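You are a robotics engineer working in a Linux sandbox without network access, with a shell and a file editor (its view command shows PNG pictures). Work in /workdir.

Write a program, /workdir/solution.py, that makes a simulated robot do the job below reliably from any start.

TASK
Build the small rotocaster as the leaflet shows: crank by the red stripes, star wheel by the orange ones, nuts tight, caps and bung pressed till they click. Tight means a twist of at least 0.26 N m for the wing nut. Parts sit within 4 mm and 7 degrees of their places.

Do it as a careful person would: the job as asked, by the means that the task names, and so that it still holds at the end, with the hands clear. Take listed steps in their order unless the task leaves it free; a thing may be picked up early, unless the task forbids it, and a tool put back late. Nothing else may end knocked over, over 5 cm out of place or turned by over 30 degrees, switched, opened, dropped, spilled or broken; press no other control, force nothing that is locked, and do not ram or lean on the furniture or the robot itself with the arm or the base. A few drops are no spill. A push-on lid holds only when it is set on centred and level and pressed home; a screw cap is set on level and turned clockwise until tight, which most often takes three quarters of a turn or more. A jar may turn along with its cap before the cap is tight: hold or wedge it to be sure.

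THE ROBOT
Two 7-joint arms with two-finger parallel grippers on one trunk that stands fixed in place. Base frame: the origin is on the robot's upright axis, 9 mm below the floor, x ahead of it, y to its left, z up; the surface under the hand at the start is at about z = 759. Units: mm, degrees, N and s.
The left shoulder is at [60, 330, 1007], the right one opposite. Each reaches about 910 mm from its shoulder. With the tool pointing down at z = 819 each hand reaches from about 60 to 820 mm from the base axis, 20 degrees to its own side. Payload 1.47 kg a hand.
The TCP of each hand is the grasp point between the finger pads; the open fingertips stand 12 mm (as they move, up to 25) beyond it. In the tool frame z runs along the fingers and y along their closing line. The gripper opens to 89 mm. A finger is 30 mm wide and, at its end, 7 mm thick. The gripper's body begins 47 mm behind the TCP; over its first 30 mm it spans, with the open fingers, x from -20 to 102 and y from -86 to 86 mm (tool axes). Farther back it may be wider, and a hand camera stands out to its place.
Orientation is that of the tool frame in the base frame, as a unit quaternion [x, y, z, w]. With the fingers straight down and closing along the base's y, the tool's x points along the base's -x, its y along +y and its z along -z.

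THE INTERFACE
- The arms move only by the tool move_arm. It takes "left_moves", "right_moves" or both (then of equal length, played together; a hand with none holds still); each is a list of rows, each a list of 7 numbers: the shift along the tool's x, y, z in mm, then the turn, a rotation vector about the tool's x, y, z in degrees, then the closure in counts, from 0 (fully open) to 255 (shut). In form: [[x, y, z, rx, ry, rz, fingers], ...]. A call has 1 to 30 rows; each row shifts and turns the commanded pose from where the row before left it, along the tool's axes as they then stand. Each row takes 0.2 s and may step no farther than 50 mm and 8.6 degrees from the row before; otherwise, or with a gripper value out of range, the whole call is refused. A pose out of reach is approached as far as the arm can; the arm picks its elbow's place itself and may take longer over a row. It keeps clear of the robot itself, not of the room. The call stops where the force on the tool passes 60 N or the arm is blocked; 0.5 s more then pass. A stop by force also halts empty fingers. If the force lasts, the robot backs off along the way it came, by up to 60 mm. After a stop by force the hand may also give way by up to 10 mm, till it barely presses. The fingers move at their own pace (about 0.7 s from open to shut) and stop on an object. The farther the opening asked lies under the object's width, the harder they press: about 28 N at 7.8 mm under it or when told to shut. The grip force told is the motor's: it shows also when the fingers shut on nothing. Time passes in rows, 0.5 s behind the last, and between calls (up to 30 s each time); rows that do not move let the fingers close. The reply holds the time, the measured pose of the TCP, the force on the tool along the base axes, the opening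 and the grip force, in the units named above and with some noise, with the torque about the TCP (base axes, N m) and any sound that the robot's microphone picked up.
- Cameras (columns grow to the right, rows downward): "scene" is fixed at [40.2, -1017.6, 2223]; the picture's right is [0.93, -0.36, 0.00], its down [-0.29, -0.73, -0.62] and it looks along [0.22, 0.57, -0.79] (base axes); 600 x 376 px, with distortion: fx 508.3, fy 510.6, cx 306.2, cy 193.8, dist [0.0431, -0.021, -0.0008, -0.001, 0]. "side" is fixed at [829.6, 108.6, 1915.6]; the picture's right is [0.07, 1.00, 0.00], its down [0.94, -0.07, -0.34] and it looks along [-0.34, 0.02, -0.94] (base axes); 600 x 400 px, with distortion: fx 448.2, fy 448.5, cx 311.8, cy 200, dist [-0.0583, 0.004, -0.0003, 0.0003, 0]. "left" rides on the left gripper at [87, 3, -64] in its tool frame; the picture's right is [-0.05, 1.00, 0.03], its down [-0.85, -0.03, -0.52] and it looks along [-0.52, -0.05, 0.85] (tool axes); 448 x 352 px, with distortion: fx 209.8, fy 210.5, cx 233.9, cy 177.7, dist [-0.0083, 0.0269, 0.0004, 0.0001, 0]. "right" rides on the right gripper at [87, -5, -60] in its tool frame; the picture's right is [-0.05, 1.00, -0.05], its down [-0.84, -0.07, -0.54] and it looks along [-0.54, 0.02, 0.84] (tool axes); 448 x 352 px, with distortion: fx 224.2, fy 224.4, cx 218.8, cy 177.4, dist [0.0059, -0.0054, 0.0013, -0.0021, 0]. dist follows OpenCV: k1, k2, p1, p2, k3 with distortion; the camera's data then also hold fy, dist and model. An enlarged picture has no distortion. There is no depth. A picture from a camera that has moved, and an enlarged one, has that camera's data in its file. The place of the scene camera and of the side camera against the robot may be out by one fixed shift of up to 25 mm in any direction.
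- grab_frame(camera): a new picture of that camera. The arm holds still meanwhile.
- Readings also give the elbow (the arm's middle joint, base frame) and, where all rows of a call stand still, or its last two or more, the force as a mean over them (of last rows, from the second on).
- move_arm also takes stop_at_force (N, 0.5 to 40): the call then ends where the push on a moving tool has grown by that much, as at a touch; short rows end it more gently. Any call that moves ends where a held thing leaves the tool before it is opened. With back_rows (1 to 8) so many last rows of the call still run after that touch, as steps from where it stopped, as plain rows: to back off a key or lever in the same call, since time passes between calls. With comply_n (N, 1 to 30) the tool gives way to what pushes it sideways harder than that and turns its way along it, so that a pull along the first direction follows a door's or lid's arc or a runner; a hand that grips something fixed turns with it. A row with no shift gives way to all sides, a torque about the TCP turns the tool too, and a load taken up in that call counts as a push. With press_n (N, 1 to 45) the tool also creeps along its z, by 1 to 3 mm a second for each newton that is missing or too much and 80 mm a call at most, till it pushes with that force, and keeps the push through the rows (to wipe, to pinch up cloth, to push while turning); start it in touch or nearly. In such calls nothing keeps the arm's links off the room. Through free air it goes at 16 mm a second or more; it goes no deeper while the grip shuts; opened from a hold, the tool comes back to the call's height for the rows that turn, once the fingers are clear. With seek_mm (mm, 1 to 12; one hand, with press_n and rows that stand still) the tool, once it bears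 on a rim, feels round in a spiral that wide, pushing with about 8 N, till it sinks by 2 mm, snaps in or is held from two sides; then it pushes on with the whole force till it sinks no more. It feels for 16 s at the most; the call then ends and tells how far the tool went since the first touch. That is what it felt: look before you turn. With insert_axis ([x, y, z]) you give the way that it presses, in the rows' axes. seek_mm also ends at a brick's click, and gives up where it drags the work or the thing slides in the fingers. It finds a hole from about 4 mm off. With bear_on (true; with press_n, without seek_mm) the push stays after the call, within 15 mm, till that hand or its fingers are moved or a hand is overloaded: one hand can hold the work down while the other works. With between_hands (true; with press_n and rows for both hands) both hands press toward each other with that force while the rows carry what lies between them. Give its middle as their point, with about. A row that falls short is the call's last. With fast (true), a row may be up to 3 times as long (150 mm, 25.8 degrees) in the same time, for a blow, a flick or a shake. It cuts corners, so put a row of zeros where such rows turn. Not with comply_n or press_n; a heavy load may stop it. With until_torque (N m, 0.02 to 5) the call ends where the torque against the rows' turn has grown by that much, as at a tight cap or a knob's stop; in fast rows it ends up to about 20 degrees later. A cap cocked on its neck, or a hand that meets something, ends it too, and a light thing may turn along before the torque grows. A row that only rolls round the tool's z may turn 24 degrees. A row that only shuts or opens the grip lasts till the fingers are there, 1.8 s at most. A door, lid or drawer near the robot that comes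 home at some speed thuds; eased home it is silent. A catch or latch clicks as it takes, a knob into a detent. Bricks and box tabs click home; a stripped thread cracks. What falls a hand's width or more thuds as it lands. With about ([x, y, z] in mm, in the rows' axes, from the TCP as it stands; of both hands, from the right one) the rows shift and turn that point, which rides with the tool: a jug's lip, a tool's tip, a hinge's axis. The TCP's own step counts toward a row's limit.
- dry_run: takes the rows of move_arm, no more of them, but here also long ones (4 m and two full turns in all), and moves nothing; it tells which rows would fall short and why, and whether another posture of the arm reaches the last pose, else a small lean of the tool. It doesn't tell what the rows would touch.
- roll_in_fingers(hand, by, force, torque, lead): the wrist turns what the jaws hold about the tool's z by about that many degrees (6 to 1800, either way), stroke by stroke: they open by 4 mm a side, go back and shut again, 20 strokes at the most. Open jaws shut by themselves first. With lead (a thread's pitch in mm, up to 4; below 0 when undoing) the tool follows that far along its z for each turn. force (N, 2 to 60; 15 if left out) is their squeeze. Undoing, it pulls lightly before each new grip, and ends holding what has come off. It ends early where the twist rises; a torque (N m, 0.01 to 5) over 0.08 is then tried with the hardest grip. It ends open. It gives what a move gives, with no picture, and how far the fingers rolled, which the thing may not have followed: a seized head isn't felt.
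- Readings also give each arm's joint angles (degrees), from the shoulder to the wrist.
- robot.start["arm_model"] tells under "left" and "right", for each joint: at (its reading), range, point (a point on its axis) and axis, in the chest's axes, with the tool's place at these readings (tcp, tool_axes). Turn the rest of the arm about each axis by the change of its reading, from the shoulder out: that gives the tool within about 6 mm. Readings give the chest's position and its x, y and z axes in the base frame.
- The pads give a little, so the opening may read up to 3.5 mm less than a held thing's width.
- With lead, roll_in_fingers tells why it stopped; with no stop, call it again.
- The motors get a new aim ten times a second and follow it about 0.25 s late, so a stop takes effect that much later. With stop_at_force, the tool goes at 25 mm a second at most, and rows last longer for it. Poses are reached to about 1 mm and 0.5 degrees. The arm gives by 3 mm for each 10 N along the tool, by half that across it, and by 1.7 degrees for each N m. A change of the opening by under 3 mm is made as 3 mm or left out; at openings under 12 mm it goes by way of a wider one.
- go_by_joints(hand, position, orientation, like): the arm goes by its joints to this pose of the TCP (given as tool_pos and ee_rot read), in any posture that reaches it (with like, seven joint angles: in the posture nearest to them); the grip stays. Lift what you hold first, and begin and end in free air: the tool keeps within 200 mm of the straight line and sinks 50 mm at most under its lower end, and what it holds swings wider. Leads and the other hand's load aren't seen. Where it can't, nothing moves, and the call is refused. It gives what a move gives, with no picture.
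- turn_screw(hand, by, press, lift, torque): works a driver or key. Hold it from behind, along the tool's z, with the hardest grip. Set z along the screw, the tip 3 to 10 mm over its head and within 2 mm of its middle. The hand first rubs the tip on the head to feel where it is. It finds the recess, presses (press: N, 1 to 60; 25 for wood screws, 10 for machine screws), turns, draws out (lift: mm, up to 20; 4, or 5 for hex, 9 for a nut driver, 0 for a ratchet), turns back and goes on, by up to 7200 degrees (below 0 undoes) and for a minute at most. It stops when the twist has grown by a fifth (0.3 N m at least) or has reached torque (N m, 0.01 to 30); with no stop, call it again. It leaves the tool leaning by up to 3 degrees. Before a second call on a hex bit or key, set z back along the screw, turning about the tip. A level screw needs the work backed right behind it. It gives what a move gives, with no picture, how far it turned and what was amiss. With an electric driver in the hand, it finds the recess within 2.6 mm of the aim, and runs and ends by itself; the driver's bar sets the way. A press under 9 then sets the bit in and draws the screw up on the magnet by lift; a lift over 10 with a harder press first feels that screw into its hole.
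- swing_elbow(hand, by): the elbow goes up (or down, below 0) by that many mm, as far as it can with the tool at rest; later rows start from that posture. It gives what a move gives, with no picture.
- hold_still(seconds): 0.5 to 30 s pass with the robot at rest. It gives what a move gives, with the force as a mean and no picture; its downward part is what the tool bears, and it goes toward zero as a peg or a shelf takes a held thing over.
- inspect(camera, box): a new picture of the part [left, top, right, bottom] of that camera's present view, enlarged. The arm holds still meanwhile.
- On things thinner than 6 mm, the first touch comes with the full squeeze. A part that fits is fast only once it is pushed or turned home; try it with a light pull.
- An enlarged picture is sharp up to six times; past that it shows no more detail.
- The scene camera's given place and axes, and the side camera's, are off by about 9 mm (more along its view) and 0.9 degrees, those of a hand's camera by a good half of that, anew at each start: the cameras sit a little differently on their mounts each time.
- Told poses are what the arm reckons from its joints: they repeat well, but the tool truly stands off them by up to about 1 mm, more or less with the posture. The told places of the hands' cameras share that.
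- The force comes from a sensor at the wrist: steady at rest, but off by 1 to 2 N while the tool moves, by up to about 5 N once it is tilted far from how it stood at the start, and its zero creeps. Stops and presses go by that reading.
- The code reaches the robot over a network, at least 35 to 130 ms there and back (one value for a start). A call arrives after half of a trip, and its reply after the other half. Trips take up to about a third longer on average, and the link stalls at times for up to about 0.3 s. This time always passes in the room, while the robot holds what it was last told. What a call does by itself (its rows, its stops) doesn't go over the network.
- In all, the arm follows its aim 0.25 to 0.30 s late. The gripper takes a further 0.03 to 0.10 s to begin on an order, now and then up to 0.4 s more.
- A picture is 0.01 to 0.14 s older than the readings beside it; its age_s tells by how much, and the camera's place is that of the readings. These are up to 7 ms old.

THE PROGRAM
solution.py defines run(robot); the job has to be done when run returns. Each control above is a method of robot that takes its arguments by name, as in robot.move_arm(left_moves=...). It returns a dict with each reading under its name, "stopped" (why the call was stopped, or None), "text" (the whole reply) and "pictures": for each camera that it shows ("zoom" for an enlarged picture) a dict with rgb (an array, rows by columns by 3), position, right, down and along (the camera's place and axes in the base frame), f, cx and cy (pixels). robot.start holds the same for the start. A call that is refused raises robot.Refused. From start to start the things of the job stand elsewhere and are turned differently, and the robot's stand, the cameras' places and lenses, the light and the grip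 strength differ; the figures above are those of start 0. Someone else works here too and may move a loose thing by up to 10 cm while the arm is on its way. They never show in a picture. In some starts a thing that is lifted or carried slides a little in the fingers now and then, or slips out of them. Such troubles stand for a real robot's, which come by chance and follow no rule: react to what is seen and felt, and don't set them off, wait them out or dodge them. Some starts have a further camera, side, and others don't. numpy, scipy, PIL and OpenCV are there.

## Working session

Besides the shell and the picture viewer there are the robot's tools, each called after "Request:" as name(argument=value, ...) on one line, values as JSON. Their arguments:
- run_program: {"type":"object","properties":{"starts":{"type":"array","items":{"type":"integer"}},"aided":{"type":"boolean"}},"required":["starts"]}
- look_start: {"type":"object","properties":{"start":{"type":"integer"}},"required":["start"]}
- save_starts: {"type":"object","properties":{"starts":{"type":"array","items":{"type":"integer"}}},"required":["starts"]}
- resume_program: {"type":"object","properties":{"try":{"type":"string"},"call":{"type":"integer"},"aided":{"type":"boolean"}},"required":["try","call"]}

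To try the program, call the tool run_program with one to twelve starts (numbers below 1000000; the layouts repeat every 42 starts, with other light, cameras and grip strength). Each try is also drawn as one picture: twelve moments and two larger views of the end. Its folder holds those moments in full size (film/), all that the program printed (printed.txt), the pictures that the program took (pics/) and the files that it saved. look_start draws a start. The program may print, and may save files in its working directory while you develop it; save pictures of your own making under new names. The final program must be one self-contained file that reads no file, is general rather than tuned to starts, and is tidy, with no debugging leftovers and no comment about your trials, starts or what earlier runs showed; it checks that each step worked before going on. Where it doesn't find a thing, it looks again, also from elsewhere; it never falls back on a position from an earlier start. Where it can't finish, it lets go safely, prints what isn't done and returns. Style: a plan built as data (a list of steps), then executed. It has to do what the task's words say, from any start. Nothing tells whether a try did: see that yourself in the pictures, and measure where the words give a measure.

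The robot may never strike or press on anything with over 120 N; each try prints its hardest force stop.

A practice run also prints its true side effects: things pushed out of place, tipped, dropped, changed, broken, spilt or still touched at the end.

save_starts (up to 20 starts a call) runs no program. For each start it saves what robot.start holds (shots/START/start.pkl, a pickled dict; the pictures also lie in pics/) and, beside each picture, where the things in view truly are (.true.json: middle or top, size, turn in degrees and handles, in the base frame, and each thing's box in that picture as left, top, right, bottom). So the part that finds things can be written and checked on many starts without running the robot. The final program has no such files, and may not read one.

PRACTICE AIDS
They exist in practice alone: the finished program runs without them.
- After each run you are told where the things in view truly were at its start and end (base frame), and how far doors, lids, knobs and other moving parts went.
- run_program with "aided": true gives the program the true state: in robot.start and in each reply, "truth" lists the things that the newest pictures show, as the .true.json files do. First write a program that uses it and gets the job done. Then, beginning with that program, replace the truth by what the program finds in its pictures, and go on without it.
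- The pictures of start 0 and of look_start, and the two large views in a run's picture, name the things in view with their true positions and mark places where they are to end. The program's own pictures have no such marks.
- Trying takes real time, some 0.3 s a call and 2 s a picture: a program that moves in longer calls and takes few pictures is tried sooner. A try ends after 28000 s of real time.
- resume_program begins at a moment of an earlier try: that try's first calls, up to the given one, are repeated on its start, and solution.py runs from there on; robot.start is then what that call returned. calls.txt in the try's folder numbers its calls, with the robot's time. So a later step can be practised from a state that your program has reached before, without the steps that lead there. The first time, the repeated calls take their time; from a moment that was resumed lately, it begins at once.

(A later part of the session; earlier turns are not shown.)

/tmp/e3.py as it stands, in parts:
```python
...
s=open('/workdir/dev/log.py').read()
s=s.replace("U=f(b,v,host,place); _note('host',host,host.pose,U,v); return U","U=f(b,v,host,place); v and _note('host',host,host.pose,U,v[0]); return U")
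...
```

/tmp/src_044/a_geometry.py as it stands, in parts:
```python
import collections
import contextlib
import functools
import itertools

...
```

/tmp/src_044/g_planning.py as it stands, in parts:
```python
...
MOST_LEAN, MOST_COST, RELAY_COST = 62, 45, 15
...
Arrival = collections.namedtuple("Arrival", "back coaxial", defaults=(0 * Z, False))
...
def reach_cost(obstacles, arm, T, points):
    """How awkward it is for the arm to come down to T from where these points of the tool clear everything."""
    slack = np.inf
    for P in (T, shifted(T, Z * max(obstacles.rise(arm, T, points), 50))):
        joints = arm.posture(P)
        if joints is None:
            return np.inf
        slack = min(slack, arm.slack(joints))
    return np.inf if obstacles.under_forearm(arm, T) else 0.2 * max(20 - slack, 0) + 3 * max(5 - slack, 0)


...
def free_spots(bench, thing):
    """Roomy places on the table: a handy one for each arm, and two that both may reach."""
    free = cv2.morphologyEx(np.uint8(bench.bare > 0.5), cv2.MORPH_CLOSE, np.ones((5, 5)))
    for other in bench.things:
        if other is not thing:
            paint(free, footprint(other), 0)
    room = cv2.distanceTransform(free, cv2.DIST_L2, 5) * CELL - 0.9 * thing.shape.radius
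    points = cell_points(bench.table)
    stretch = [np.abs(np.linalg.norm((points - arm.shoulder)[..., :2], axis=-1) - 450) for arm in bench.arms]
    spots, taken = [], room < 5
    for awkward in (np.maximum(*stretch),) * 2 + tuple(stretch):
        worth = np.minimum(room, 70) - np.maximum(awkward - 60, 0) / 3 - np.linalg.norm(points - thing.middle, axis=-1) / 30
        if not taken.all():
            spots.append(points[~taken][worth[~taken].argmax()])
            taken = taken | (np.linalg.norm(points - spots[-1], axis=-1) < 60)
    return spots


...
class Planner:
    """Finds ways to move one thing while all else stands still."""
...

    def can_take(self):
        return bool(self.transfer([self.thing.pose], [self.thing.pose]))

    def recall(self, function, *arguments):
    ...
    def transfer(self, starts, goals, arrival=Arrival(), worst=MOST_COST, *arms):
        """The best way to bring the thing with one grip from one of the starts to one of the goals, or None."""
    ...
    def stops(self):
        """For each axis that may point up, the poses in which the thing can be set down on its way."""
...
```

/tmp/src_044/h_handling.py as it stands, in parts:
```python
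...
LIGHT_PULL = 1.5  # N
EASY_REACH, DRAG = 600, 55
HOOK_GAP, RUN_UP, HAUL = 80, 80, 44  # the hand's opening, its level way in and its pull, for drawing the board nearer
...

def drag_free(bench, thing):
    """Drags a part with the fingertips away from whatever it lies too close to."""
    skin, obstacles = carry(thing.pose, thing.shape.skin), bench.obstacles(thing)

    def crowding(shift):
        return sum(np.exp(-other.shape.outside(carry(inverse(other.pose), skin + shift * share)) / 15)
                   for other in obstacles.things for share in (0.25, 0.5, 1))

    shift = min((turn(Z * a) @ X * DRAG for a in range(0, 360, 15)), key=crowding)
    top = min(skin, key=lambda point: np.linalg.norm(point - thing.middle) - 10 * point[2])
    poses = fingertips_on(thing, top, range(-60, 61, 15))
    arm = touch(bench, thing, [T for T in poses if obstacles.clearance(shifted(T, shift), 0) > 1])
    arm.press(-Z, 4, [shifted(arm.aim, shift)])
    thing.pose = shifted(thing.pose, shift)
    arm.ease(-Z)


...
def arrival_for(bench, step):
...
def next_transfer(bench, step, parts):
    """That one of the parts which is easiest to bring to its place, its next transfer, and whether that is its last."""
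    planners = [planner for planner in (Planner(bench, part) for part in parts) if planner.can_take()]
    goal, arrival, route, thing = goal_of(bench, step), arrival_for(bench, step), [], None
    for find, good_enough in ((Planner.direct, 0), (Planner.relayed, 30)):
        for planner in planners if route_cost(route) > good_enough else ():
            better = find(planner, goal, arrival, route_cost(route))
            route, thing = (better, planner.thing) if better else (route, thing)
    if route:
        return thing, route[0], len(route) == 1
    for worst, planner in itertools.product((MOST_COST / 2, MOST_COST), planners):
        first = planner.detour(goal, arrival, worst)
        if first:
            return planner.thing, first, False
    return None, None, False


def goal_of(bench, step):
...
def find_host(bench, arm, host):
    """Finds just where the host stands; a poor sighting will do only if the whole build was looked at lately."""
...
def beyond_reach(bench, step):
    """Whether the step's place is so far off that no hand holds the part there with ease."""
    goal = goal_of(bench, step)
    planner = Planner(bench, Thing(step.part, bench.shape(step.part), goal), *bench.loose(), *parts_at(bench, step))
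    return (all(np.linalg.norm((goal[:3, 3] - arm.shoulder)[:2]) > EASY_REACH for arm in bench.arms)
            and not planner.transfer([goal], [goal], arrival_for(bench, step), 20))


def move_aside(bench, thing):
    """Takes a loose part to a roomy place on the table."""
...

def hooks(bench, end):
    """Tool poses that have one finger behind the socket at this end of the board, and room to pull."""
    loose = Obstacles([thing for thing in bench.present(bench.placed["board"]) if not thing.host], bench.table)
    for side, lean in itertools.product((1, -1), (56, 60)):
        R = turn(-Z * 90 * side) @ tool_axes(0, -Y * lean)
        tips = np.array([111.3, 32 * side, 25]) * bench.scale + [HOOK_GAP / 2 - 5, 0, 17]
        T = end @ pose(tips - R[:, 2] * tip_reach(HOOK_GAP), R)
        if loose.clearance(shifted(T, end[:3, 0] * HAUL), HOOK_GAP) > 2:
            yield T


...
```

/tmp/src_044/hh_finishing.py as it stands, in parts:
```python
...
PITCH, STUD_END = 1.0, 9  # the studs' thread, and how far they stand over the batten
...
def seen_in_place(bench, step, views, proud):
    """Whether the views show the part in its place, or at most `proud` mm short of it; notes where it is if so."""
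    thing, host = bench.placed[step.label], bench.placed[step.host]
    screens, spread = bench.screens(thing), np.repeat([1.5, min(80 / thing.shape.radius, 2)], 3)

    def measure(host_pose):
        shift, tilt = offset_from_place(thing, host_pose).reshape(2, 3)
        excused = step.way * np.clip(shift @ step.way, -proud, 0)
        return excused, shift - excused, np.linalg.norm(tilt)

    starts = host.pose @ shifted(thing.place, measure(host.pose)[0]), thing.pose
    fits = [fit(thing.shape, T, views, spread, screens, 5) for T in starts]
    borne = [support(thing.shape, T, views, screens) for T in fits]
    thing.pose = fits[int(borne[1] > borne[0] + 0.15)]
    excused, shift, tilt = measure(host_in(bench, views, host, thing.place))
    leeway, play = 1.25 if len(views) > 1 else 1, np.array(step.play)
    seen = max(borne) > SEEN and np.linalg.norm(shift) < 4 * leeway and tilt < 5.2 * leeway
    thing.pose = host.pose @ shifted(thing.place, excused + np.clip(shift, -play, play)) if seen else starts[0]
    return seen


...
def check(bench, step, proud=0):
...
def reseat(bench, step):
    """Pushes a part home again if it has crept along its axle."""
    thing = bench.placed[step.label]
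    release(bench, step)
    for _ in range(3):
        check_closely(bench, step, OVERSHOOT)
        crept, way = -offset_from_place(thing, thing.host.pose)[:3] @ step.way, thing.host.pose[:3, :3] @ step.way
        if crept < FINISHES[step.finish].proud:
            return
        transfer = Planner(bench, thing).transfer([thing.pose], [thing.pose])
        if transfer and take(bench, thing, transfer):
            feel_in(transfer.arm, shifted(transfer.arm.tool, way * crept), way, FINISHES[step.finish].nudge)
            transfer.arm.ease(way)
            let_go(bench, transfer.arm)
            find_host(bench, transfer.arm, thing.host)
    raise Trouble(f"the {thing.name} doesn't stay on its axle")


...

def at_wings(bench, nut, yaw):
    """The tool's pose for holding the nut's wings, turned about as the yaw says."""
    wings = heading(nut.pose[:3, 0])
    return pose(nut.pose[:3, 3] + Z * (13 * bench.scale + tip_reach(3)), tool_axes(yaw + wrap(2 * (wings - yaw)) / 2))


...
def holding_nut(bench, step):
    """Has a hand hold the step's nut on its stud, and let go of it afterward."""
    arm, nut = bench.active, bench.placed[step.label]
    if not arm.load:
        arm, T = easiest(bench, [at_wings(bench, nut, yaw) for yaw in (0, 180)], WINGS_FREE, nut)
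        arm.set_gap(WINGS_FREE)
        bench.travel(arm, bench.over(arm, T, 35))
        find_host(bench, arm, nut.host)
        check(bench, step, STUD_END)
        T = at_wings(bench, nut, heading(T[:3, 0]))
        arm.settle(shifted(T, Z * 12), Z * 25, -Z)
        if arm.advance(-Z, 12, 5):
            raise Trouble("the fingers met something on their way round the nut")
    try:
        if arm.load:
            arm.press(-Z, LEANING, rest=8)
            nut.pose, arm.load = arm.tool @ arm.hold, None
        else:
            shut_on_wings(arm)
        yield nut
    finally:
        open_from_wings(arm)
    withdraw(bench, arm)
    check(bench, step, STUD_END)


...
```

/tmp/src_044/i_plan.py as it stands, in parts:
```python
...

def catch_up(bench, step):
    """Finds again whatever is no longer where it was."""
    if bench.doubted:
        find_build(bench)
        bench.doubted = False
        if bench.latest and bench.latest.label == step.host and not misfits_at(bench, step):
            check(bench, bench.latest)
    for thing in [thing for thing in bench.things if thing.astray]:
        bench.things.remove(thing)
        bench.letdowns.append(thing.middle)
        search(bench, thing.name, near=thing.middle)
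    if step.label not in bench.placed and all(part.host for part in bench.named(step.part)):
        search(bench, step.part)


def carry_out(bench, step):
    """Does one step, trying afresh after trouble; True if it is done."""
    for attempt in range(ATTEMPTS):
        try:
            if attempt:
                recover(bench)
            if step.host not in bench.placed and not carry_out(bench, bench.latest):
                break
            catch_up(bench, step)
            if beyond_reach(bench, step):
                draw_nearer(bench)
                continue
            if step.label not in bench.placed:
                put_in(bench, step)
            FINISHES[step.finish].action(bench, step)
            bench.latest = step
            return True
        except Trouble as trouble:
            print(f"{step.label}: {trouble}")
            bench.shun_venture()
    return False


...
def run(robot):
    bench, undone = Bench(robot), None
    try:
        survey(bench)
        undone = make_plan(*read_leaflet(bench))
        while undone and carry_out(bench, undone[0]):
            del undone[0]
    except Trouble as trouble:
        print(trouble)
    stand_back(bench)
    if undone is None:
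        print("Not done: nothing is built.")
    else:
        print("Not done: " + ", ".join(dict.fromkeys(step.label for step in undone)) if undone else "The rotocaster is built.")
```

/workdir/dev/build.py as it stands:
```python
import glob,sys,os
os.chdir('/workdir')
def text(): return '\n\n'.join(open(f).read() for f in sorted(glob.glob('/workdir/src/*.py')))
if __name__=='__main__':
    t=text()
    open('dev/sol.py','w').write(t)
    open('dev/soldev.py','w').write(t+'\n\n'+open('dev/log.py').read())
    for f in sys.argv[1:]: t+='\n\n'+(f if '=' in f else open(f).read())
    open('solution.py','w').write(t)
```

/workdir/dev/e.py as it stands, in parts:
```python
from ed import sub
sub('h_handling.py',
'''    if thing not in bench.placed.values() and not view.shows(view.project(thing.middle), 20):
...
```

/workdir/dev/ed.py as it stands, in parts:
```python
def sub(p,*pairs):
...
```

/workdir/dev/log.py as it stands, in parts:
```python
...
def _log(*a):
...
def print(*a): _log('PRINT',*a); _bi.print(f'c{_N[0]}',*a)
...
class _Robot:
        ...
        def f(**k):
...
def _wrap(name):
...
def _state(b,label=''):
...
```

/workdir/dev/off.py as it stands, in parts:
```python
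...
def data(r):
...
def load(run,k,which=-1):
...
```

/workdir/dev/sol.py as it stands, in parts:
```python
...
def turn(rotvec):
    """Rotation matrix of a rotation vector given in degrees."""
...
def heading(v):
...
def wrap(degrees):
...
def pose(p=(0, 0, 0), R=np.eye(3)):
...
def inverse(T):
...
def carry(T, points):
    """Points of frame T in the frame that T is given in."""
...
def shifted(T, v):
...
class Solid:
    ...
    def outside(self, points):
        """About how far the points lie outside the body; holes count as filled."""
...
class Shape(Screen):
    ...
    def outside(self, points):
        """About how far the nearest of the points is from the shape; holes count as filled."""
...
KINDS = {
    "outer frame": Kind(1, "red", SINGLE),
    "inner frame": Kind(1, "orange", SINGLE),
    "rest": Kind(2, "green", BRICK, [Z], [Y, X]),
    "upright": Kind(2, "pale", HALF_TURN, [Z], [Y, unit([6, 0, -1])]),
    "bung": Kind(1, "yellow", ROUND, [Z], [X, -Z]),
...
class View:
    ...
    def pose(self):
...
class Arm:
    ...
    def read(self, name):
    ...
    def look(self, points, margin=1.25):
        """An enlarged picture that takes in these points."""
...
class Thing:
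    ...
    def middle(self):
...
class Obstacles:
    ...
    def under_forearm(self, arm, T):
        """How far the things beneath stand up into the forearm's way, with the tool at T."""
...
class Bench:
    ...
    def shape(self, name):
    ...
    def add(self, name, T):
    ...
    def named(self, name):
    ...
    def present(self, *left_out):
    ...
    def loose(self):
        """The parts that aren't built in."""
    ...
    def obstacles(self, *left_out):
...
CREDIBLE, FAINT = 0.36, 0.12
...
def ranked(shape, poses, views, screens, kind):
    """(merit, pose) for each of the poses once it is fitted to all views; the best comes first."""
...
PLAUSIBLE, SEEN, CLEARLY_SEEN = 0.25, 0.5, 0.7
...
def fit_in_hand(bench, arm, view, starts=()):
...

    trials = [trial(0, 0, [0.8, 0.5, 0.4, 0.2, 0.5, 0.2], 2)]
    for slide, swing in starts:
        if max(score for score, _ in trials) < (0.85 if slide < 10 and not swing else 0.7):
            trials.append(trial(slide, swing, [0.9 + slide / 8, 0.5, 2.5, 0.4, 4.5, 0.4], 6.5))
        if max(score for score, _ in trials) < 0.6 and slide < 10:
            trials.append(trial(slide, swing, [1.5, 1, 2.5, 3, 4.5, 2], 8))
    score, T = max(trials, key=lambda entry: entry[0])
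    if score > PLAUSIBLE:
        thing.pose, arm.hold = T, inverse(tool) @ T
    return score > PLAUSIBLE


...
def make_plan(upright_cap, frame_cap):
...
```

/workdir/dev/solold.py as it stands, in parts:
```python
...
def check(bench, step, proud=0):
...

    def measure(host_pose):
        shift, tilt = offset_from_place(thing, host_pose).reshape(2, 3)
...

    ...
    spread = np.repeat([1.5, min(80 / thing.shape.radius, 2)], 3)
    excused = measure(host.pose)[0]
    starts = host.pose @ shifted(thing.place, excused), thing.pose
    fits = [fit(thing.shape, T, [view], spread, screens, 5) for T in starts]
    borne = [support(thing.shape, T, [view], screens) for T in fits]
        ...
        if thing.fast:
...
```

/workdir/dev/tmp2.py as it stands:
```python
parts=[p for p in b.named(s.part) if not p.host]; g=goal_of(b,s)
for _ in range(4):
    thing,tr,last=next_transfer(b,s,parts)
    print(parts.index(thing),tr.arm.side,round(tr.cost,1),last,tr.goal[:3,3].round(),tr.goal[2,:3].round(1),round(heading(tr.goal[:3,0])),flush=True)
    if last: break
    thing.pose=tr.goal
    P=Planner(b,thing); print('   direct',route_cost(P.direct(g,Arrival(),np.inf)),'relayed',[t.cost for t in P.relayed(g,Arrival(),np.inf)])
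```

View /tmp/s.png

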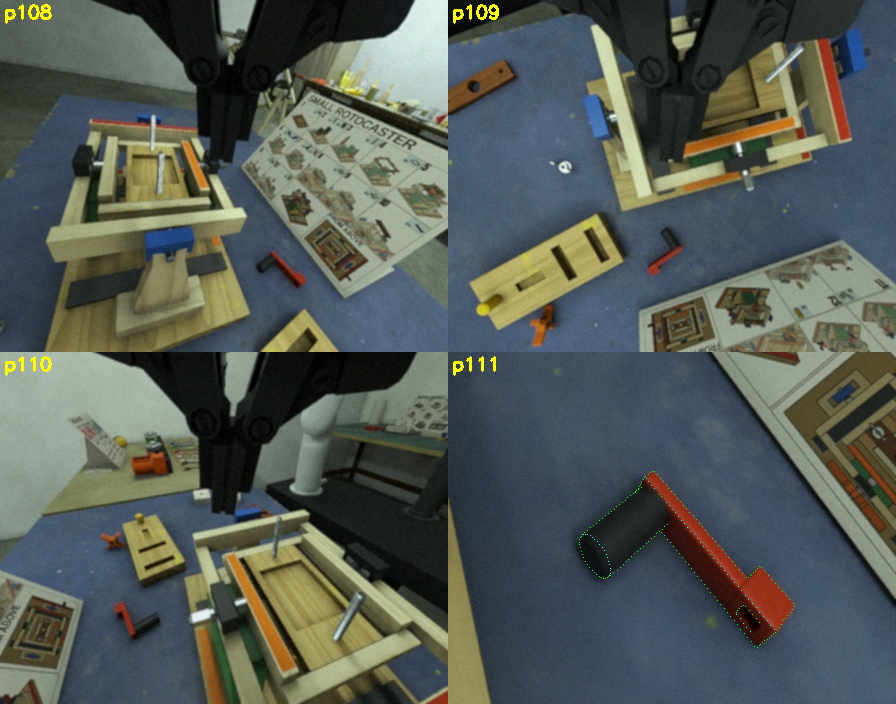

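```bash
cd /workdir/dev; sed -n 1,30p ../src/a_geometry.py; python3 - <<'E'
from ed import sub
sub('g_planning.py',
'''    return np.inf if obstacles.under_forearm(arm, T) else 0.2 * max(20 - slack, 0) + 3 * max(5 - slack, 0)''',
'''    crowding = obstacles.under_forearm(arm, T)
    return 0.5 * crowding + 0.2 * max(20 - slack, 0) + 3 * max(5 - slack, 0) if crowding < 22 else np.inf''',
'''    def can_take(self):
        return bool(self.transfer([self.thing.pose], [self.thing.pose]))
''','''    def pick_up(self, worst=MOST_COST):
        """The best way to grip the thing where it lies, or None."""
        return self.transfer([self.thing.pose], [self.thing.pose], Arrival(), worst)
''')
sub('h_handling.py','planner.can_take()','planner.pick_up()',
'''def hooks(bench, end):''','''def as_built(bench, steps):
    """A copy of the bench as it will stand after these steps."""
    later, used = copy.copy(bench), {step.part for step in steps}
    later.things, later.placed = [thing for thing in bench.things if thing.host or thing.name not in used], {**bench.placed}
    for step in steps:
        if step.label not in later.placed:
            later.placed[step.label] = later.add(step.part, goal_of(later, step))
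    return later


def clear_site(bench, plan):
    """Moves aside the parts that would be hard to get at once the build stands beside them."""
    for thing in bench.loose():
        earlier = list(itertools.takewhile(lambda step: step.part != thing.name, plan))
        for _ in range(3 if earlier else 0):
            if Planner(as_built(bench, earlier), thing).pick_up(EASY_COST):
                break
            move_aside(bench, thing)


def hooks(bench, end):''',
'EASY_REACH, DRAG = 600, 55','EASY_REACH, EASY_COST, DRAG = 600, 20, 55','arrival_for(bench, step), 20))','arrival_for(bench, step), EASY_COST))')
sub('hh_finishing.py','Planner(bench, thing).transfer([thing.pose], [thing.pose])','Planner(bench, thing).pick_up()')
sub('a_geometry.py','import contextlib\n','import contextlib\nimport copy\n')
E
grep -n can_take *.py | grep -v '^sol'; cd ..; python3 dev/build.py dev/log.py "_LIMIT=12000"; cd dev; cat > site.py.tmp <<'E'
from pl import *
seen=set()
rs=[(r,int(d.split('start')[1])) for r in (44,42,40) for d in sorted(glob.glob(f'/workdir/runs/{r:03d}_start*'))]
for n,(r,k) in enumerate(rs):
    if n%2!=int(sys.argv[1]): continue
    b,V=load(r,k,'peg'); plan_=make_plan(*b.caps); t=time.time(); o=[]
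    for thing in b.loose():
        earlier=list(itertools.takewhile(lambda s:s.part!=thing.name,plan_))
        tr=Planner(as_built(b,earlier),thing).pick_up()
        if not tr or tr.cost>11:
            now=Planner(b,thing).pick_up()
            o.append(f"{thing.name}{thing.middle[:2].round()} {tr.cost if tr else 99:.0f}/now {now.cost if now else 99:.0f}")
    print(r,k,k%42,round(time.time()-t,1),*o,flush=True)
E
mv site.py.tmp sitecheck.py; python3 sitecheck.py 0 > /tmp/a0 2>&1 & python3 sitecheck.py 1 > /tmp/a1 2>&1; wait; cat /tmp/a0 /tmp/a1
```

```text
import collections
import contextlib
import functools
import itertools

import cv2
import numpy as np
from scipy.optimize import least_squares
from scipy.spatial import cKDTree
from scipy.spatial.transform import Rotation

cv2.setNumThreads(1)

# ---------------------------------------------------------------------------
# Poses and solids (mm and degrees throughout)
# ---------------------------------------------------------------------------

X, Y, Z = np.eye(3)
BEVEL = 0.15


def unit(v):
    v = np.asarray(v, float)
    return v / np.maximum(np.linalg.norm(v, axis=-1, keepdims=True), 1e-12)


def turn(rotvec):
    """Rotation matrix of a rotation vector given in degrees."""
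    return cv2.Rodrigues(np.radians(np.asarray(rotvec, float)))[0]

fuzz.py:28:        if not r or len(r)>2 or max(p.cost for p in r)>30: o.append(f"{s.label}:"+('>'.join(f'{p.cost:.0f}' for p in r) or f'NONE{t.middle[:2].round()}{Planner(b,t).can_take()}'))
x1.py:29:        if not r or len(r)>2 or max(p.cost for p in r)>30: o.append(f"{s.label}:"+('>'.join(f'{p.cost:.0f}' for p in r) or f'NONE{t.middle[:2].round()}{Planner(b,t).can_take()}'))
44 108 24 3.6
44 127 1 4.6
44 133 7 2.9
44 138 12 5.0
44 141 15 2.9
44 144 18 4.2 blue cap[ 288. -320.] 11/now 11
42 115 31 2.7
42 128 2 3.3
42 130 4 3.9
42 133 7 2.7
42 135 9 7.2 batten[ 272. -280.] 13/now 13
42 140 14 4.1
40 62 20 3.4
40 64 22 6.8 batten[ 285. -444.] 11/now 11
40 66 24 3.4
40 68 26 3.8
40 70 28 2.5
40 72 30 4.5 crank[743. -44.] 14/now 5
44 114 30 4.8 crank[743. -44.] 14/now 5
44 131 5 3.5
44 137 11 4.0
44 139 13 2.2
44 143 17 2.7
44 145 19 3.7
42 126 0 3.0
42 129 3 2.9
42 132 6 3.1
42 134 8 3.8
42 136 10 2.7
42 142 16 2.1
40 63 21 3.2
40 65 23 3.4
40 67 25 7.9 star wheel[ 834. -395.] 13/now 14
40 69 27 3.7 black cap[ 252. -276.] 13/now 13
40 71 29 2.4
40 73 31 2.8
```

```bash
cd /workdir/dev; grep -n "def outside" -A8 ../src/a_geometry.py; cat log.py; cat fuzz.py; cat drag.py
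```

```text
112:    def outside(self, points):
113-        """About how far the points lie outside the body; holes count as filled."""
114-        return (points @ self.normals.T - self.offsets).max(-1)
115-
116-    def contains(self, points):
117-        inside = self.outside(points) < 0
118-        for hole in self.holes:
119-            inside &= hole.outside(points) > 0
120-        return inside
--
213:    def outside(self, points):
214-        """About how far the nearest of the points is from the shape; holes count as filled."""
215-        return np.maximum.reduceat(points @ self.normals.T - self.offsets, self.first_planes, axis=1).min()
216-
217-    def _sample_edges(self, spacing):
218-        edges = [edge + (solid.colour,) for solid in self.solids for edge in solid.edges()]
219-        start, end, one, other, smooth, colour = map(np.array, zip(*edges))
220-        counts = np.ceil(np.linalg.norm(end - start, axis=1) / spacing - 0.25).astype(int)
221-        index = np.repeat(np.arange(len(edges)), counts)
import pickle,time as _t,traceback as _tb,os as _os,re as _re,builtins as _bi
_T0=_t.time(); _V=[]; _S=[]; _N=[0]
def _log(*a):
    with open('log.txt','a') as f: _bi.print(f'[{_t.time()-_T0:.0f}s c{_N[0]} p{len(_V)}]',*[round(float(x),2) if isinstance(x,(float,np.floating)) else x for x in a],file=f)
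def print(*a): _log('PRINT',*a); _bi.print(f'c{_N[0]}',*a)
np.set_printoptions(precision=2,suppress=True,linewidth=200)
class _Robot:
    def __init__(s,r,start): s.r=r; s.start=start; s.Refused=r.Refused
    def __getattr__(s,n):
        def f(**k):
            if _os.path.exists('/workdir/STOP') or _t.time()-_T0>_LIMIT: raise RuntimeError('stopped')
            try: o=getattr(s.r,n)(**k)
            except s.Refused as e: _log(' REFUSED',n,str(e)[:200]); raise
            _N[0]+=1
            with open('texts.txt','a') as g: _bi.print(_N[0],n,{a:b for a,b in k.items() if 'moves' not in a},'\n',o['text'],file=g)
            if n in('grab_frame','inspect'): return o
            side=k.get('hand') or ('left' if 'left_moves' in k else 'right')
            known=('left_','right_','chest','clock','text','pictures','stopped','left joints','right joints','truth','hardest','stops so')
            extra={a:str(v)[:170] for a,v in o.items() if not a.startswith(known)}
            opt={a:b for a,b in k.items() if 'moves' not in a and a not in('hand','insert_axis','position','like','orientation','about')}
            if o.get('stopped') or extra or 'press_n' in opt or 'until_torque' in opt or n!='move_arm':
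                _log('  ',n[:4],side[0],opt,'->',(o.get('stopped') or '')[:110],extra or '',np.array(o[side+'_tool_pos']),'F',np.array(o[side+'_contact_force']),'M',np.array(o[side+'_moment']),'g',o[side+'_finger_gap'])
            return o
        return f
def _keep(rgb):
    with open('rgb.bin','ab') as f:
        data=cv2.imencode('.png',rgb.round().clip(0,255).astype(np.uint8))[1].tobytes(); at=f.tell(); f.write(data); return at,len(data)
_pic=Arm.picture
def _picture(self,window=None):
    v=_pic(self,window); v.number=len(_V)
    _V.append(dict(name='wide' if window is None else 'zoom',side=self.side,K=v.K,rgb=_keep(v.rgb),carrier=v.carrier,told=v.told,jacobian=v.jacobian,mount=self.told_mount,cal=self.mount,gap=self.gap,things=[(t.name,t.pose) for t in _B[0].things],hold=self.hold if self.load else None,fits=[]))
    return v
Arm.picture=_picture
def _note(tag,thing,T,U,view):
    d=_V[view.number]; d['fits'].append((thing.name,T,U)); p=carry(T,thing.shape.middle); R=view.carrier[:3,:3]
    _log('   '+tag,thing.name,((carry(U@inverse(T),p)-p)@R).round(1),(rotvec(U@inverse(T))@R).round(1),'sup',support(thing.shape,U,[view],_B[0].screens(thing)))
def _wrap(name):
    def deco(g):
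        f=globals()[name]; globals()[name]=lambda *a,**k: g(f,*a,**k)
    return deco
_look=Arm.look; _L=[None]
def _look2(self,*a): _L[0]=_look(self,*a); return _L[0]
Arm.look=_look2
@_wrap('sight')
def _(f,b,arm,t,*a):
    r=f(b,arm,t,*a); _note('sight',t,t.pose,r[0],_L[0]); return r
@_wrap('fit_in_hand')
def _(f,b,arm,v,*a):
    T=v.carrier@arm.hold
    try: return f(b,arm,v,*a)
    finally: _note('hand',arm.load,T,v.carrier@arm.hold,v)
@_wrap('host_in')
def _(f,b,v,host,place):
    U=f(b,v,host,place); v and _note('host',host,host.pose,U,v[0]); return U
@_wrap('feel_in')
def _(f,*a):
    r=f(*a); _log('  SHORT',r); return r
@_wrap('twist')
def _(f,b,nut,by,pace,**k):
    r=f(b,nut,by,pace,**k); a=b.active; _log(' TWIST',by,pace,k,r,'h',nut_height(nut),'yaw',heading(a.tool[:3,0]),a.twist,a.gap); return r
@_wrap('take')
def _(f,b,t,p):
    _log(' take',t.name,p.arm.side,p.cost,[int(round(angle((T@inverse(p.hold))[:3,2],-Z))) for T in(p.start,p.goal)],'w',p.width,t.middle.round()); return f(b,t,p)
@_wrap('set_down')
def _(f,b,arm,T): _log(' set_down',T[:3,3].round()); return f(b,arm,T)
@_wrap('examine')
def _(f,b,t,*a):
    T=t.pose; r=f(b,t,*a); _log(' examine',t.name,r,t.middle.round(1),t.pose[2,:3])
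    for d in _V[-3:]: d['fits'].append((t.name,T,t.pose))
    return r
@_wrap('candidates')
def _(f,b,n,v,thorough=False):
    th=thorough; r=f(b,n,v,th)
    if th or _S: _log(' cand',n,th,*[(round(float(s),2),T[:3,3].round().astype(int).tolist()) for s,T in r[:4]])
    return r
@_wrap('seen_in_place')
def _(f,b,step,views,proud):
    t=b.placed[step.label]; T=t.pose
    r=f(b,step,views,proud)
    for v in views: _V[v.number]['fits'].append((t.name,T,t.pose))
    _log('  CHECK',len(views),bool(r),_M[0].round(1)); return r
@_wrap('sweep')
def _(f,arm): _log('  SWEEP'); f(arm)
_M=[0]
@_wrap('offset_from_place')
def _(f,*a): _M[0]=f(*a); return _M[0]
@_wrap('carry_out')
def _(f,b,step):
    i=_CO[0]; _CO[0]+=1
    if RESUME and i<_AT[0]: return True
    if step.label==UNTIL: raise RuntimeError('until')
    _AT[0]=i; _state(b,step.label); return f(b,step)
@_wrap('put_in')
def _(f,b,step):
    f(b,step); _state(b)
@_wrap('draw_out')
def _(f,arm,*a):
    f(arm,*a); _log('  DRAW fast',arm.load.fast)
@_wrap('take_bearings')
def _(f,b,k):
    r=f(b,k); _log('  BEARINGS',bool(r),b.scale,b.placed['board'].pose[:3,3] if b.placed else '',*[twist_between(a.told_mount,a.mount).round(1) for a in b.arms],*[a.joint_errors for a in b.arms]); return r
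@_wrap('recover')
def _(f,b):
    f(b); _state(b)
@_wrap('survey')
def _(f,b):
    if not RESUME: f(b); _log('surveyed',b.scale,b.table,missing(b))
@_wrap('read_leaflet')
def _(f,b):
    if not RESUME:
        b.caps=f(b); _log('leaflet',b.caps)
        leaf=b.named('leaflet')[0]; v=b.active.look(leaf.corners[:8],1.05); _V[-1]['name']='leaflet'
    return b.caps
@_wrap('blue_spread')
def _(f,*a):
    r=f(*a); _log(' blue',r); return r
_B=[None]; _AT=[0]; _CO=[0]
class _P(pickle.Pickler):
    def persistent_id(s,o):
        if isinstance(o,_Robot): return 'robot'
        if isinstance(o,Shape): return 'shape'
        if isinstance(o,View): return 'view'
        if isinstance(o,type) and o.__name__ in('Bench','Arm','Thing','Step'): return o.__name__
class _U(pickle.Unpickler):
    def persistent_load(s,i): return globals().get(i) if i[0].isupper() else None
def _state(b,label=''):
    import io,zlib; f=io.BytesIO(); sh,b.shapes=b.shapes,{}; _P(f).dump(b); b.shapes=sh
    _S.append(dict(label=label,step=_AT[0],bench=zlib.compress(f.getvalue(),1),scale=b.scale,table=b.table,call=_N[0],pic=len(_V)))
    _log('== STATE',label) if label else _log('  (state)')
def _thaw(s,fresh):
    import io,zlib; b=_U(io.BytesIO(zlib.decompress(s['bench']))).load()
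    b.__dict__={**fresh.__dict__,**b.__dict__}
    for t in b.things:
        t.shape=b.shape(t.name); t.__dict__={**Thing(t.name,t.shape,t.pose).__dict__,**t.__dict__}
    for a,o in zip(b.arms,fresh.arms): a.robot,a.lens=o.robot,o.lens; a.__dict__={**o.__dict__,**a.__dict__}
    return b
_run=run; _init=Bench.__init__
def _init2(self,robot):
    _init(self,robot); _B[0]=self
    if RESUME:
        s=[s for s in pickle.load(open(f'/workdir/runs/{RESUME[0]}/states.pkl','rb')) if s['call']==RESUME[1]][-1]
        self.__dict__=_thaw(s,self).__dict__; _N[0]=s['call']; _AT[0]=s['step']
Bench.__init__=_init2
RESUME=UNTIL=None; _LIMIT=3000
def run(robot):
    start=pickle.load(open(f'/workdir/runs/{RESUME[0]}/start.pkl','rb')) if RESUME else robot.start
    pickle.dump(dict(start),open('start.pkl','wb'))
    try: _run(_Robot(robot,start))
    except Exception: _log(_tb.format_exc()); print(_tb.format_exc()[-120:])
    finally:
        _state(_B[0],'end'); pickle.dump((_V,_S),open('data.pkl','wb')); pickle.dump(_S,open('states.pkl','wb')); print('real',round(_t.time()-_T0),'cpu',round(_t.process_time()),'pics',len(_V))
from pl import *
L=pickle.load(open('layouts.pkl','rb'))
def apart(t,others,gap):
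    h=cv2.convexHull(np.float32((t.corners+gap*unit((t.corners-t.middle)*[1,1,0]))[:,:2]))
    return all(cv2.intersectConvexConvex(h,cv2.convexHull(np.float32(o.corners[:,:2])))[0]<=0 for o in others)
for seed in range(int(sys.argv[1]),int(sys.argv[2])):
    rnd=np.random.default_rng(seed); b=load(*L[seed%32],'peg')[0]; B=b.placed['board']
    d=np.array([np.clip(B.pose[0,3]+rnd.uniform(-40,50),390,640)-B.pose[0,3],np.clip(B.pose[1,3]+rnd.uniform(-70,70),-140,220)-B.pose[1,3],0]); d=np.round(d/5)*5
    for t in b.things: t.pose=shifted(t.pose,d)
    b.bare=np.roll(b.bare,(int(d[0]/5),int(d[1]/5)),(0,1))
    for t in b.things:
        if t.name in('leaflet','rack') or ground_under(b,t.middle) in b.named('rack'): continue
        T=t.pose
        for _ in range(30):
            m=t.middle; t.pose=pose(m+rnd.normal(0,12*(t is not B),3)*[1,1,0],turn(Z*rnd.uniform(0,360)))@shifted(T,-m)
            if apart(t,b.present(t),22): break
            t.pose=T
    o=[]; t0=time.time(); head=f"{seed} {B.pose[:2,3].round()} {heading(B.pose[:3,0]):.0f}"
    for s in make_plan(*b.caps):
        if s.label in b.placed: continue
        for _ in range(4):
            if not beyond_reach(b,s): break
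            end=B.pose@pose(R=turn(Z*180*(B.pose[0,0]>0)))
            try: easiest(b,hooks(b,end),HOOK_GAP,run_up=80); o.append('haul'); b.shift(B,shifted(B.pose,end[:3,0]*33))
            except Trouble: o.append('NOHAUL'); break
        r,t=plan(b,s.label,False)
        t=t or [t for t in b.named(s.part) if not t.host][0]
        if not r or len(r)>2 or max(p.cost for p in r)>30: o.append(f"{s.label}:"+('>'.join(f'{p.cost:.0f}' for p in r) or f'NONE{t.middle[:2].round()}{Planner(b,t).can_take()}'))
        t.pose,t.host,t.place=goal_of(b,s),b.placed[s.host],b.sized(s.at); b.placed[s.label]=t
        if r: b.active=r[-1].arm
    print(head,round(time.time()-t0),*o,flush=True)
from reach import *
for x,y,sc,tb in eval(sys.argv[1]):
    for yaw in range(0,360,30):
        o=[]
        for b,s,t in built(x,y,yaw,sc,tb):
            b.things.remove(t)
            if beyond_reach(b,s):
                B=b.placed['board']; end=B.pose@pose(R=turn(Z*180*(B.pose[0,0]>0)))
                try:
                    arm,T=easiest(b,hooks(b,end),HOOK_GAP,run_up=80); o.append(f"{s.label[:6]} {arm.side[0]}{angle(T[:3,2],-Z):.0f} room {b.obstacles().clearance(T,80):.1f} {arm.slack(arm.posture(shifted(T,level_back(T,80)+end[:3,0]*40))):.0f}")
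                    b.shift(B,shifted(B.pose,end[:3,0]*38)); t.pose=goal_of(b,s); o.append('STILL' if beyond_reach(b,s) else '')
                except Trouble: o.append('NONE')
            b.things.append(t)
        if o: print(x,y,yaw,*o,flush=True)
```

```bash
cd /workdir/dev; python3 - <<'E'
from ed import sub
sub('h_handling.py',
('def clear_site','def hooks'),'''def clear_site(bench, plan):
    """Moves aside the parts that would be much harder to get at once the build stands beside them."""
    for thing in bench.loose():
        earlier = list(itertools.takewhile(lambda step: step.part != thing.name, plan))
        for _ in range(3):
            now = Planner(bench, thing).pick_up()
            if not now or Planner(as_built(bench, earlier), thing).pick_up(now.cost + RELAY_COST / 2):
                break
            move_aside(bench, thing)


''',
('def drag_free','    top = min(skin'),'''def drag_free(bench, thing):
    """Drags a part with the fingertips away from whatever it lies too close to, and to where it can be taken."""
    skin, planner = carry(thing.pose, thing.shape.skin), Planner(bench, thing)
    obstacles = planner.obstacles

    def awkwardness(shift):
        T = shifted(thing.pose, shift)
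        transfer = planner.transfer([T], [T])
        crowding = sum(np.exp(-other.shape.outside(carry(inverse(other.pose), skin + shift * share)) / 15)
                       for other in obstacles.things for share in (0.25, 0.5, 1))
        stretch = min(abs(np.linalg.norm((T[:3, 3] - arm.shoulder)[:2]) - HANDY) for arm in bench.arms)
        return 40 * crowding + stretch / 10 + (transfer.cost if transfer else MOST_COST)

    shift = min((turn(Z * a) @ X * DRAG for a in range(0, 360, 20)), key=awkwardness)
''')
sub('g_planning.py',"axis=-1) - 450)","axis=-1) - HANDY)",
"HOP = 6 ","HANDY = 450  # how far from its shoulder a hand works best\nHOP = 6 ")
sub('hh_finishing.py','''    starts = host.pose @ shifted(thing.place, measure(host.pose)[0]), thing.pose
''','''    excused = measure(host.pose)[0]
    starts = host.pose @ shifted(thing.place, excused), thing.pose
''',
'''def at_wings(bench''','''def find_wings(bench, nut, view):
    """Turns the nut's pose to where the view shows its wings, if they plainly aren't where they were."""
    screens, turned = bench.screens(nut), [nut.pose @ pose(R=turn(Z * yaw)) for yaw in range(0, 180, 15)]
    score, T = ranked(nut.shape, turned, [view], screens, KINDS[nut.name])[0]
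    if score > CREDIBLE:
        nut.pose = pose(nut.pose[:3, 3], turn(Z * heading(T[:3, 0])))


def at_wings(bench''',
'''        find_host(bench, arm, nut.host)
        check(bench, step, STUD_END)
''','''        find_host(bench, arm, nut.host)
        find_wings(bench, nut, arm.look(nut.corners, 1.8))
        check(bench, step, STUD_END)
''')
sub('i_plan.py','def carry_out(bench, step):','def carry_out(bench, step, *later_steps):',
'''            catch_up(bench, step)
            if beyond''','''            catch_up(bench, step)
            if not bench.latest:
                clear_site(bench, [step, *later_steps])
            if beyond''','carry_out(bench, undone[0])','carry_out(bench, *undone)')
s=open('log.py').read()
s=s.replace("""def _(f,b,step):
    i=_CO[0]; _CO[0]+=1""","""def _(f,b,step,*later):
    if step is b.latest: return f(b,step)
    i=_CO[0]; _CO[0]+=1""").replace("_state(b,step.label); return f(b,step)","_state(b,step.label); return f(b,step,*later)")
s=s.replace("@_wrap('sweep')","""@_wrap('find_wings')
def _(f,b,nut,v):
    h=heading(nut.pose[:3,0]); f(b,nut,v); _log('  WINGS',wrap(2*(heading(nut.pose[:3,0])-h))/2)
@_wrap('move_aside')
def _(f,b,t): _log('  ASIDE',t.name); f(b,t)
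@_wrap('sweep')""")
open('log.py','w').write(s)
s=open('fuzz.py').read().replace('Planner(b,t).can_take()','bool(Planner(b,t).pick_up())')
s=s.replace("    for s in make_plan(*b.caps):","""    def aside(b,t):
        P=Planner(b,t); stops=sum(P.stops(),[]); tr=stops and P.transfer([t.pose],stops)
        o.append(f"aside {t.name}{t.middle[:2].round()}>{tr and (tr.goal[:2,3].round(),round(tr.cost))}")
        if tr: t.pose=tr.goal
    sd.move_aside=aside; clear_site(b,make_plan(*b.caps))
    for s in make_plan(*b.caps):""",1)
open('fuzz.py','w').write(s)
E
cd ..; python3 dev/build.py dev/log.py "_LIMIT=12000"; cd dev; cat > wings.py <<'E'
from off import *
rs=[(r,int(d.split('start')[1])) for r in (44,42,40) for d in sorted(glob.glob(f'/workdir/runs/{r:03d}_start*'))]
for n,(r,k) in enumerate(rs):
    if n%2!=int(sys.argv[1]): continue
    D,S=data(f'/workdir/runs/{r:03d}_start{k}'); o=[]
    for s in [s for s in S if 'wing nut' in s['label']][2:5]:
        b,V=load(r,k,s['call']); nut=b.placed[s['label']]
        i=next((i for i in range(s['pic'],len(D)) if any(f[0]=='wing nut' for f in D[i]['fits'])),None)
        if i is None: continue
        v=V[i]
        for t,(nm,T) in zip(b.things,D[i]['things']): t.pose=T
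        h=heading(nut.pose[:3,0]); screens=b.screens(nut)
        R=ranked(nut.shape,[nut.pose@pose(R=turn(Z*(y+7))) for y in range(0,180,15)],[v],screens,KINDS[nut.name])
        d=[wrap(2*(heading(T[:3,0])-h))/2 for _,T in R]
        other=max([sc for (sc,_),x in zip(R,d) if abs(wrap(2*(x-d[0]))/2)>6],default=0)
        o.append(f"{d[0]:.1f}({R[0][0]:.2f}/{other:.2f})")
    print(r,k,*o,flush=True)
E
python3 wings.py 0 > /tmp/a0 2>&1 & python3 wings.py 1 > /tmp/a1 2>&1; wait; cat /tmp/a0 /tmp/a1
```

```text
44 108 0.2(0.65/0.47) -0.0(0.49/0.24) 0.3(0.47/0.26)
44 127 -0.8(0.62/0.39) 0.5(0.67/0.57) 1.0(0.69/0.51)
44 133 0.5(0.63/0.43) -0.9(0.63/0.44) -78.7(0.36/0.32)
44 138 -1.0(0.54/0.30) -0.5(0.52/0.31) 0.2(0.49/0.26)
44 141 -0.4(0.68/0.48) -0.3(0.51/0.22) 1.5(0.65/0.47)
44 144 0.0(0.66/0.51) 0.2(0.61/0.45) -0.1(0.68/0.46)
42 115 -0.1(0.49/0.22) -0.8(0.58/0.45) 0.6(0.60/0.45)
42 128 0.0(0.68/0.50) -0.6(0.63/0.46) -0.1(0.47/0.31)
42 130 -0.8(0.44/0.22) -0.3(0.64/0.34) 0.6(0.59/0.44)
42 133
42 135 0.4(0.44/0.32) 0.5(0.47/0.30) 0.2(0.61/0.47)
42 140 -0.1(0.63/0.45) -0.3(0.66/0.45) 0.7(0.49/0.26)
40 62 -0.4(0.47/0.33) 0.3(0.60/0.46) 0.5(0.51/0.38)
40 64 1.0(0.49/0.31) 0.2(0.61/0.44) -0.0(0.60/0.43)
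40 66
40 68 0.2(0.62/0.38) -0.5(0.61/0.41) 1.4(0.57/0.35)
40 70 -0.1(0.53/0.31) 0.8(0.67/0.45) 1.8(0.52/0.29)
40 72
44 114
44 131 0.3(0.71/0.50) -0.5(0.59/0.42) -0.3(0.66/0.47)
44 137 -0.4(0.65/0.50) 0.1(0.58/0.33) 0.5(0.67/0.46)
44 139 -0.8(0.64/0.45) 0.1(0.65/0.48) -0.6(0.61/0.39)
44 143 0.8(0.54/0.35) -0.0(0.54/0.29) 0.3(0.45/0.20)
44 145 0.7(0.55/0.31) -0.5(0.59/0.31) 0.3(0.65/0.47)
42 126 -0.6(0.65/0.50) 0.7(0.67/0.52) -0.5(0.56/0.35)
42 129 0.6(0.44/0.25) 0.1(0.54/0.38) -0.3(0.52/0.36)
42 132 0.0(0.60/0.46) -0.0(0.55/0.38) -0.4(0.61/0.49)
42 134 0.6(0.60/0.39) 0.1(0.67/0.47) 0.1(0.66/0.41)
42 136 0.7(0.67/0.47) -0.3(0.69/0.42) 0.5(0.68/0.53)
42 142 0.1(0.66/0.48) 0.6(0.55/0.38) 0.4(0.62/0.42)
40 63 0.0(0.64/0.40) 0.1(0.67/0.53) -36.3(0.59/0.43)
40 65 1.3(0.60/0.41) -0.1(0.65/0.48) 1.1(0.67/0.53)
40 67 -0.9(0.59/0.45) 12.2(0.55/0.47) -0.7(0.58/0.44)
40 69 0.2(0.69/0.46) -0.8(0.63/0.44) -0.2(0.67/0.42)
40 71 0.2(0.65/0.47) -0.2(0.66/0.47) 27.2(0.60/0.46)
40 73
```

```bash
cd /workdir/dev; python3 - <<'E'
from ed import sub
sub('hh_finishing.py',"to where the view shows its wings, if they plainly aren't where they were.","to where the view shows its wings.",
'''    if score > CREDIBLE:
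        nut.pose''','''    if score > PLAUSIBLE:
        nut.pose''')
E
cd ..; python3 dev/build.py dev/log.py "_LIMIT=12000"; cd dev; (timeout 500 python3 fuzz.py 29 36 > /tmp/a0 2>&1 & timeout 500 python3 fuzz.py 36 43 > /tmp/a1 2>&1; wait; cat /tmp/a0 /tmp/a1); cd ..; dev/lg.sh 044_start143 496 560 | grep -v "go_b" | cut -c1-200; echo; dev/lg.sh 044_start133 412 450 | grep -v go_b | cut -c1-200
```

```text
29 [531.  21.] -3 92 red-side upright's cap:2>25>3 batten:NONE[332.  96.]False
30 [534. 112.] 136 80 plain-side upright's cap:2>26>2
31 [639. -40.] 0 44 haul
32 [462. 152.] 15 28
33 [494.  58.] -47 48
34 [426.  72.] 15 41
35 [449.  34.] -6 75 red-side upright's cap:3>34>2
36 [505. 161.] 7 86 red-side upright's cap:2>33>2
37 [552.  93.] 59 35
38 [432. -12.] 157 54
39 [588. 188.] 2 84 red-side upright's cap:3>26>2
40 [602. -26.] -115 67 plain-side frame cap:2>27>2
41 [449. 198.] -153 62
42 [535.  62.] 19 56
[c499 p93] host outer frame [.1 1. .] [-. . .1] sup .78
[c499 p93] CHECK 1 True [.9 -.1 1.7 -.1 .6 -.1]
[c499 p93] == STATE plain-side frame cap
[c499 p93] take black cap right 2.3 [0, 0] w 38.03 [656. -418. 759.]
[c502 p94] sight black cap [.9 .7 -.] [. . .6] sup .13
[c502 p94] PRINT plain-side frame cap: the black cap isnt where it was
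[c504 p94] (state)
[c511 p97] cand black cap True (0.58, [676, -322, 759]) (0.43, [682, -341, 759]) (0.42, [676, -348, 759]) (0.37, [676, -326, 752])
[c517 p100] examine black cap .62 [679.4 -330.9 758.5] [. -1. -.]
[c521 p100] r {saf: 4} TOUCH [679.2 -329.9 790.1] F [-.3 .2 -.2] M [-.04 -.02 .] g .0
[c522 p100] r {p3} [624.9 -330. 790.] F [.7 .4 3.] M [-.03 -.07 .02] g .0
[c523 p100] r {p1} [623.6 -330.9 790.] F [.1 .7 1.6] M [-.03 -.07 .02] g .0
[c524 p100] PRINT plain-side frame cap: no black cap lies so that it can be taken
[c526 p100] (state)
[c532 p103] cand black cap True (0.42, [621, -322, 759]) (0.31, [630, -348, 759]) (0.29, [624, -332, 752]) (0.27, [624, -334, 771])
[c540 p106] examine black cap .7 [624. -332.1 758.4] [. -1. -.01]
[c540 p106] take black cap right 2.88 [1, 0] w 38.03 [624. -332. 758.]
[c543 p107] sight black cap [-. -.7 .] [-. . .2] sup .81
[c548 p107] set_down [365. 85. 765.]
[c555 p108] hand black cap [-1. .1 1.7] [-.2 2.4 -.1] sup .92
[c558 p108] r {saf: 2.5} TOUCH [365.9 93.6 781.] F [-.1 .3 -.5] M [-.06 -.01 .01] g 38.5

[c422 p83] hand blue cap [-.5 -.2 -.4] [.2 .2 -.2] sup .95
[c423 p84] sight upright [-1.1 .8 -1.4] [-.8 . .6] sup .56
[c425 p85] sight upright [-.8 3.3 -1.] [.5 . -.4] sup .55
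[c426 p85] PRINT plain-side uprights cap: the upright isnt where it was
[c428 p85] set_down [343. 77. 756.]
[c431 p86] hand blue cap [.5 .1 -.4] [. .2 .] sup .94
[c434 p86] l {saf: 2.5} TOUCH [354.5 65.3 774.4] F [.5 .4 .7] M [-.07 .02 .08] g 36.4
[c439 p86] (state)
[c446 p89] take blue cap right 22.09 [52, 38] w 36.19 [350. 70. 750.]
```

```bash
cd /workdir/dev; python3 - <<'E'
s=open('fuzz.py').read()
i=s.index("    def aside(b,t)")
open('x1.py','w').write(s[:i]+'''    t=b.named('batten')[0]; print(t.middle,heading(t.pose[:3,0]),[(u.name,round(u.shape.outside(carry(inverse(u.pose),carry(t.pose,t.shape.skin))))) for u in b.present(t) if np.linalg.norm(u.middle-t.middle)<260])
    plan_=make_plan(*b.caps); now=Planner(b,t).pick_up(); print(now and now.cost)
    earlier=list(itertools.takewhile(lambda s:s.part!=t.name,plan_)); l=as_built(b,earlier); tr=Planner(l,t).pick_up(); print(tr and (tr.cost,tr.arm.side,(tr.start@inverse(tr.hold)).round(2)))
    print([(u.name,u.middle.round()) for u in l.things])
''')
E
python3 x1.py 29 30
```

```text
[332.46  95.69 752.6 ] 92.57237787066039 [('board', 4), ('inner frame', 69), ('wing nut', 46)]
None
None
[('board', array([531.,  21., 771.])), ('leaflet', array([864.,  13., 907.])), ('rack', array([ 635., -347.,  761.])), ('bung', array([ 610., -437.,  787.])), ('batten', array([332.,  96., 753.])), ('wing nut', array([287., -17., 758.])), ('wing nut', array([ 257., -262.,  758.])), ('peg', array([554.,  20., 779.])), ('rest', array([528., -49., 818.])), ('rest', array([534.,  92., 818.])), ('upright', array([665.,  15., 830.])), ('upright', array([397.,  28., 830.])), ('outer frame', array([541.,  21., 894.])), ('inner frame', array([530.,  10., 915.])), ('black cap', array([665.,  15., 906.])), ('black cap', array([397.,  28., 906.])),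 ('blue cap', array([527., -59., 905.])), ('blue cap', array([535., 102., 905.])), ('crank', array([705., -15., 898.])), ('star wheel', array([526., -80., 898.])), ('lower mould', array([531.,  21., 900.])), ('upper mould', array([531.,  21., 920.]))]
```

```bash
cd /workdir; rm -rf /tmp/src_045; cp -r src /tmp/src_045; ls STOP 2>/dev/null; df -h /workdir | tail -1; python3 dev/build.py dev/log.py "_LIMIT=12000"; python3 -c "import solution"
```

```text
/dev/vda        252G   16G   67G  19% /
```

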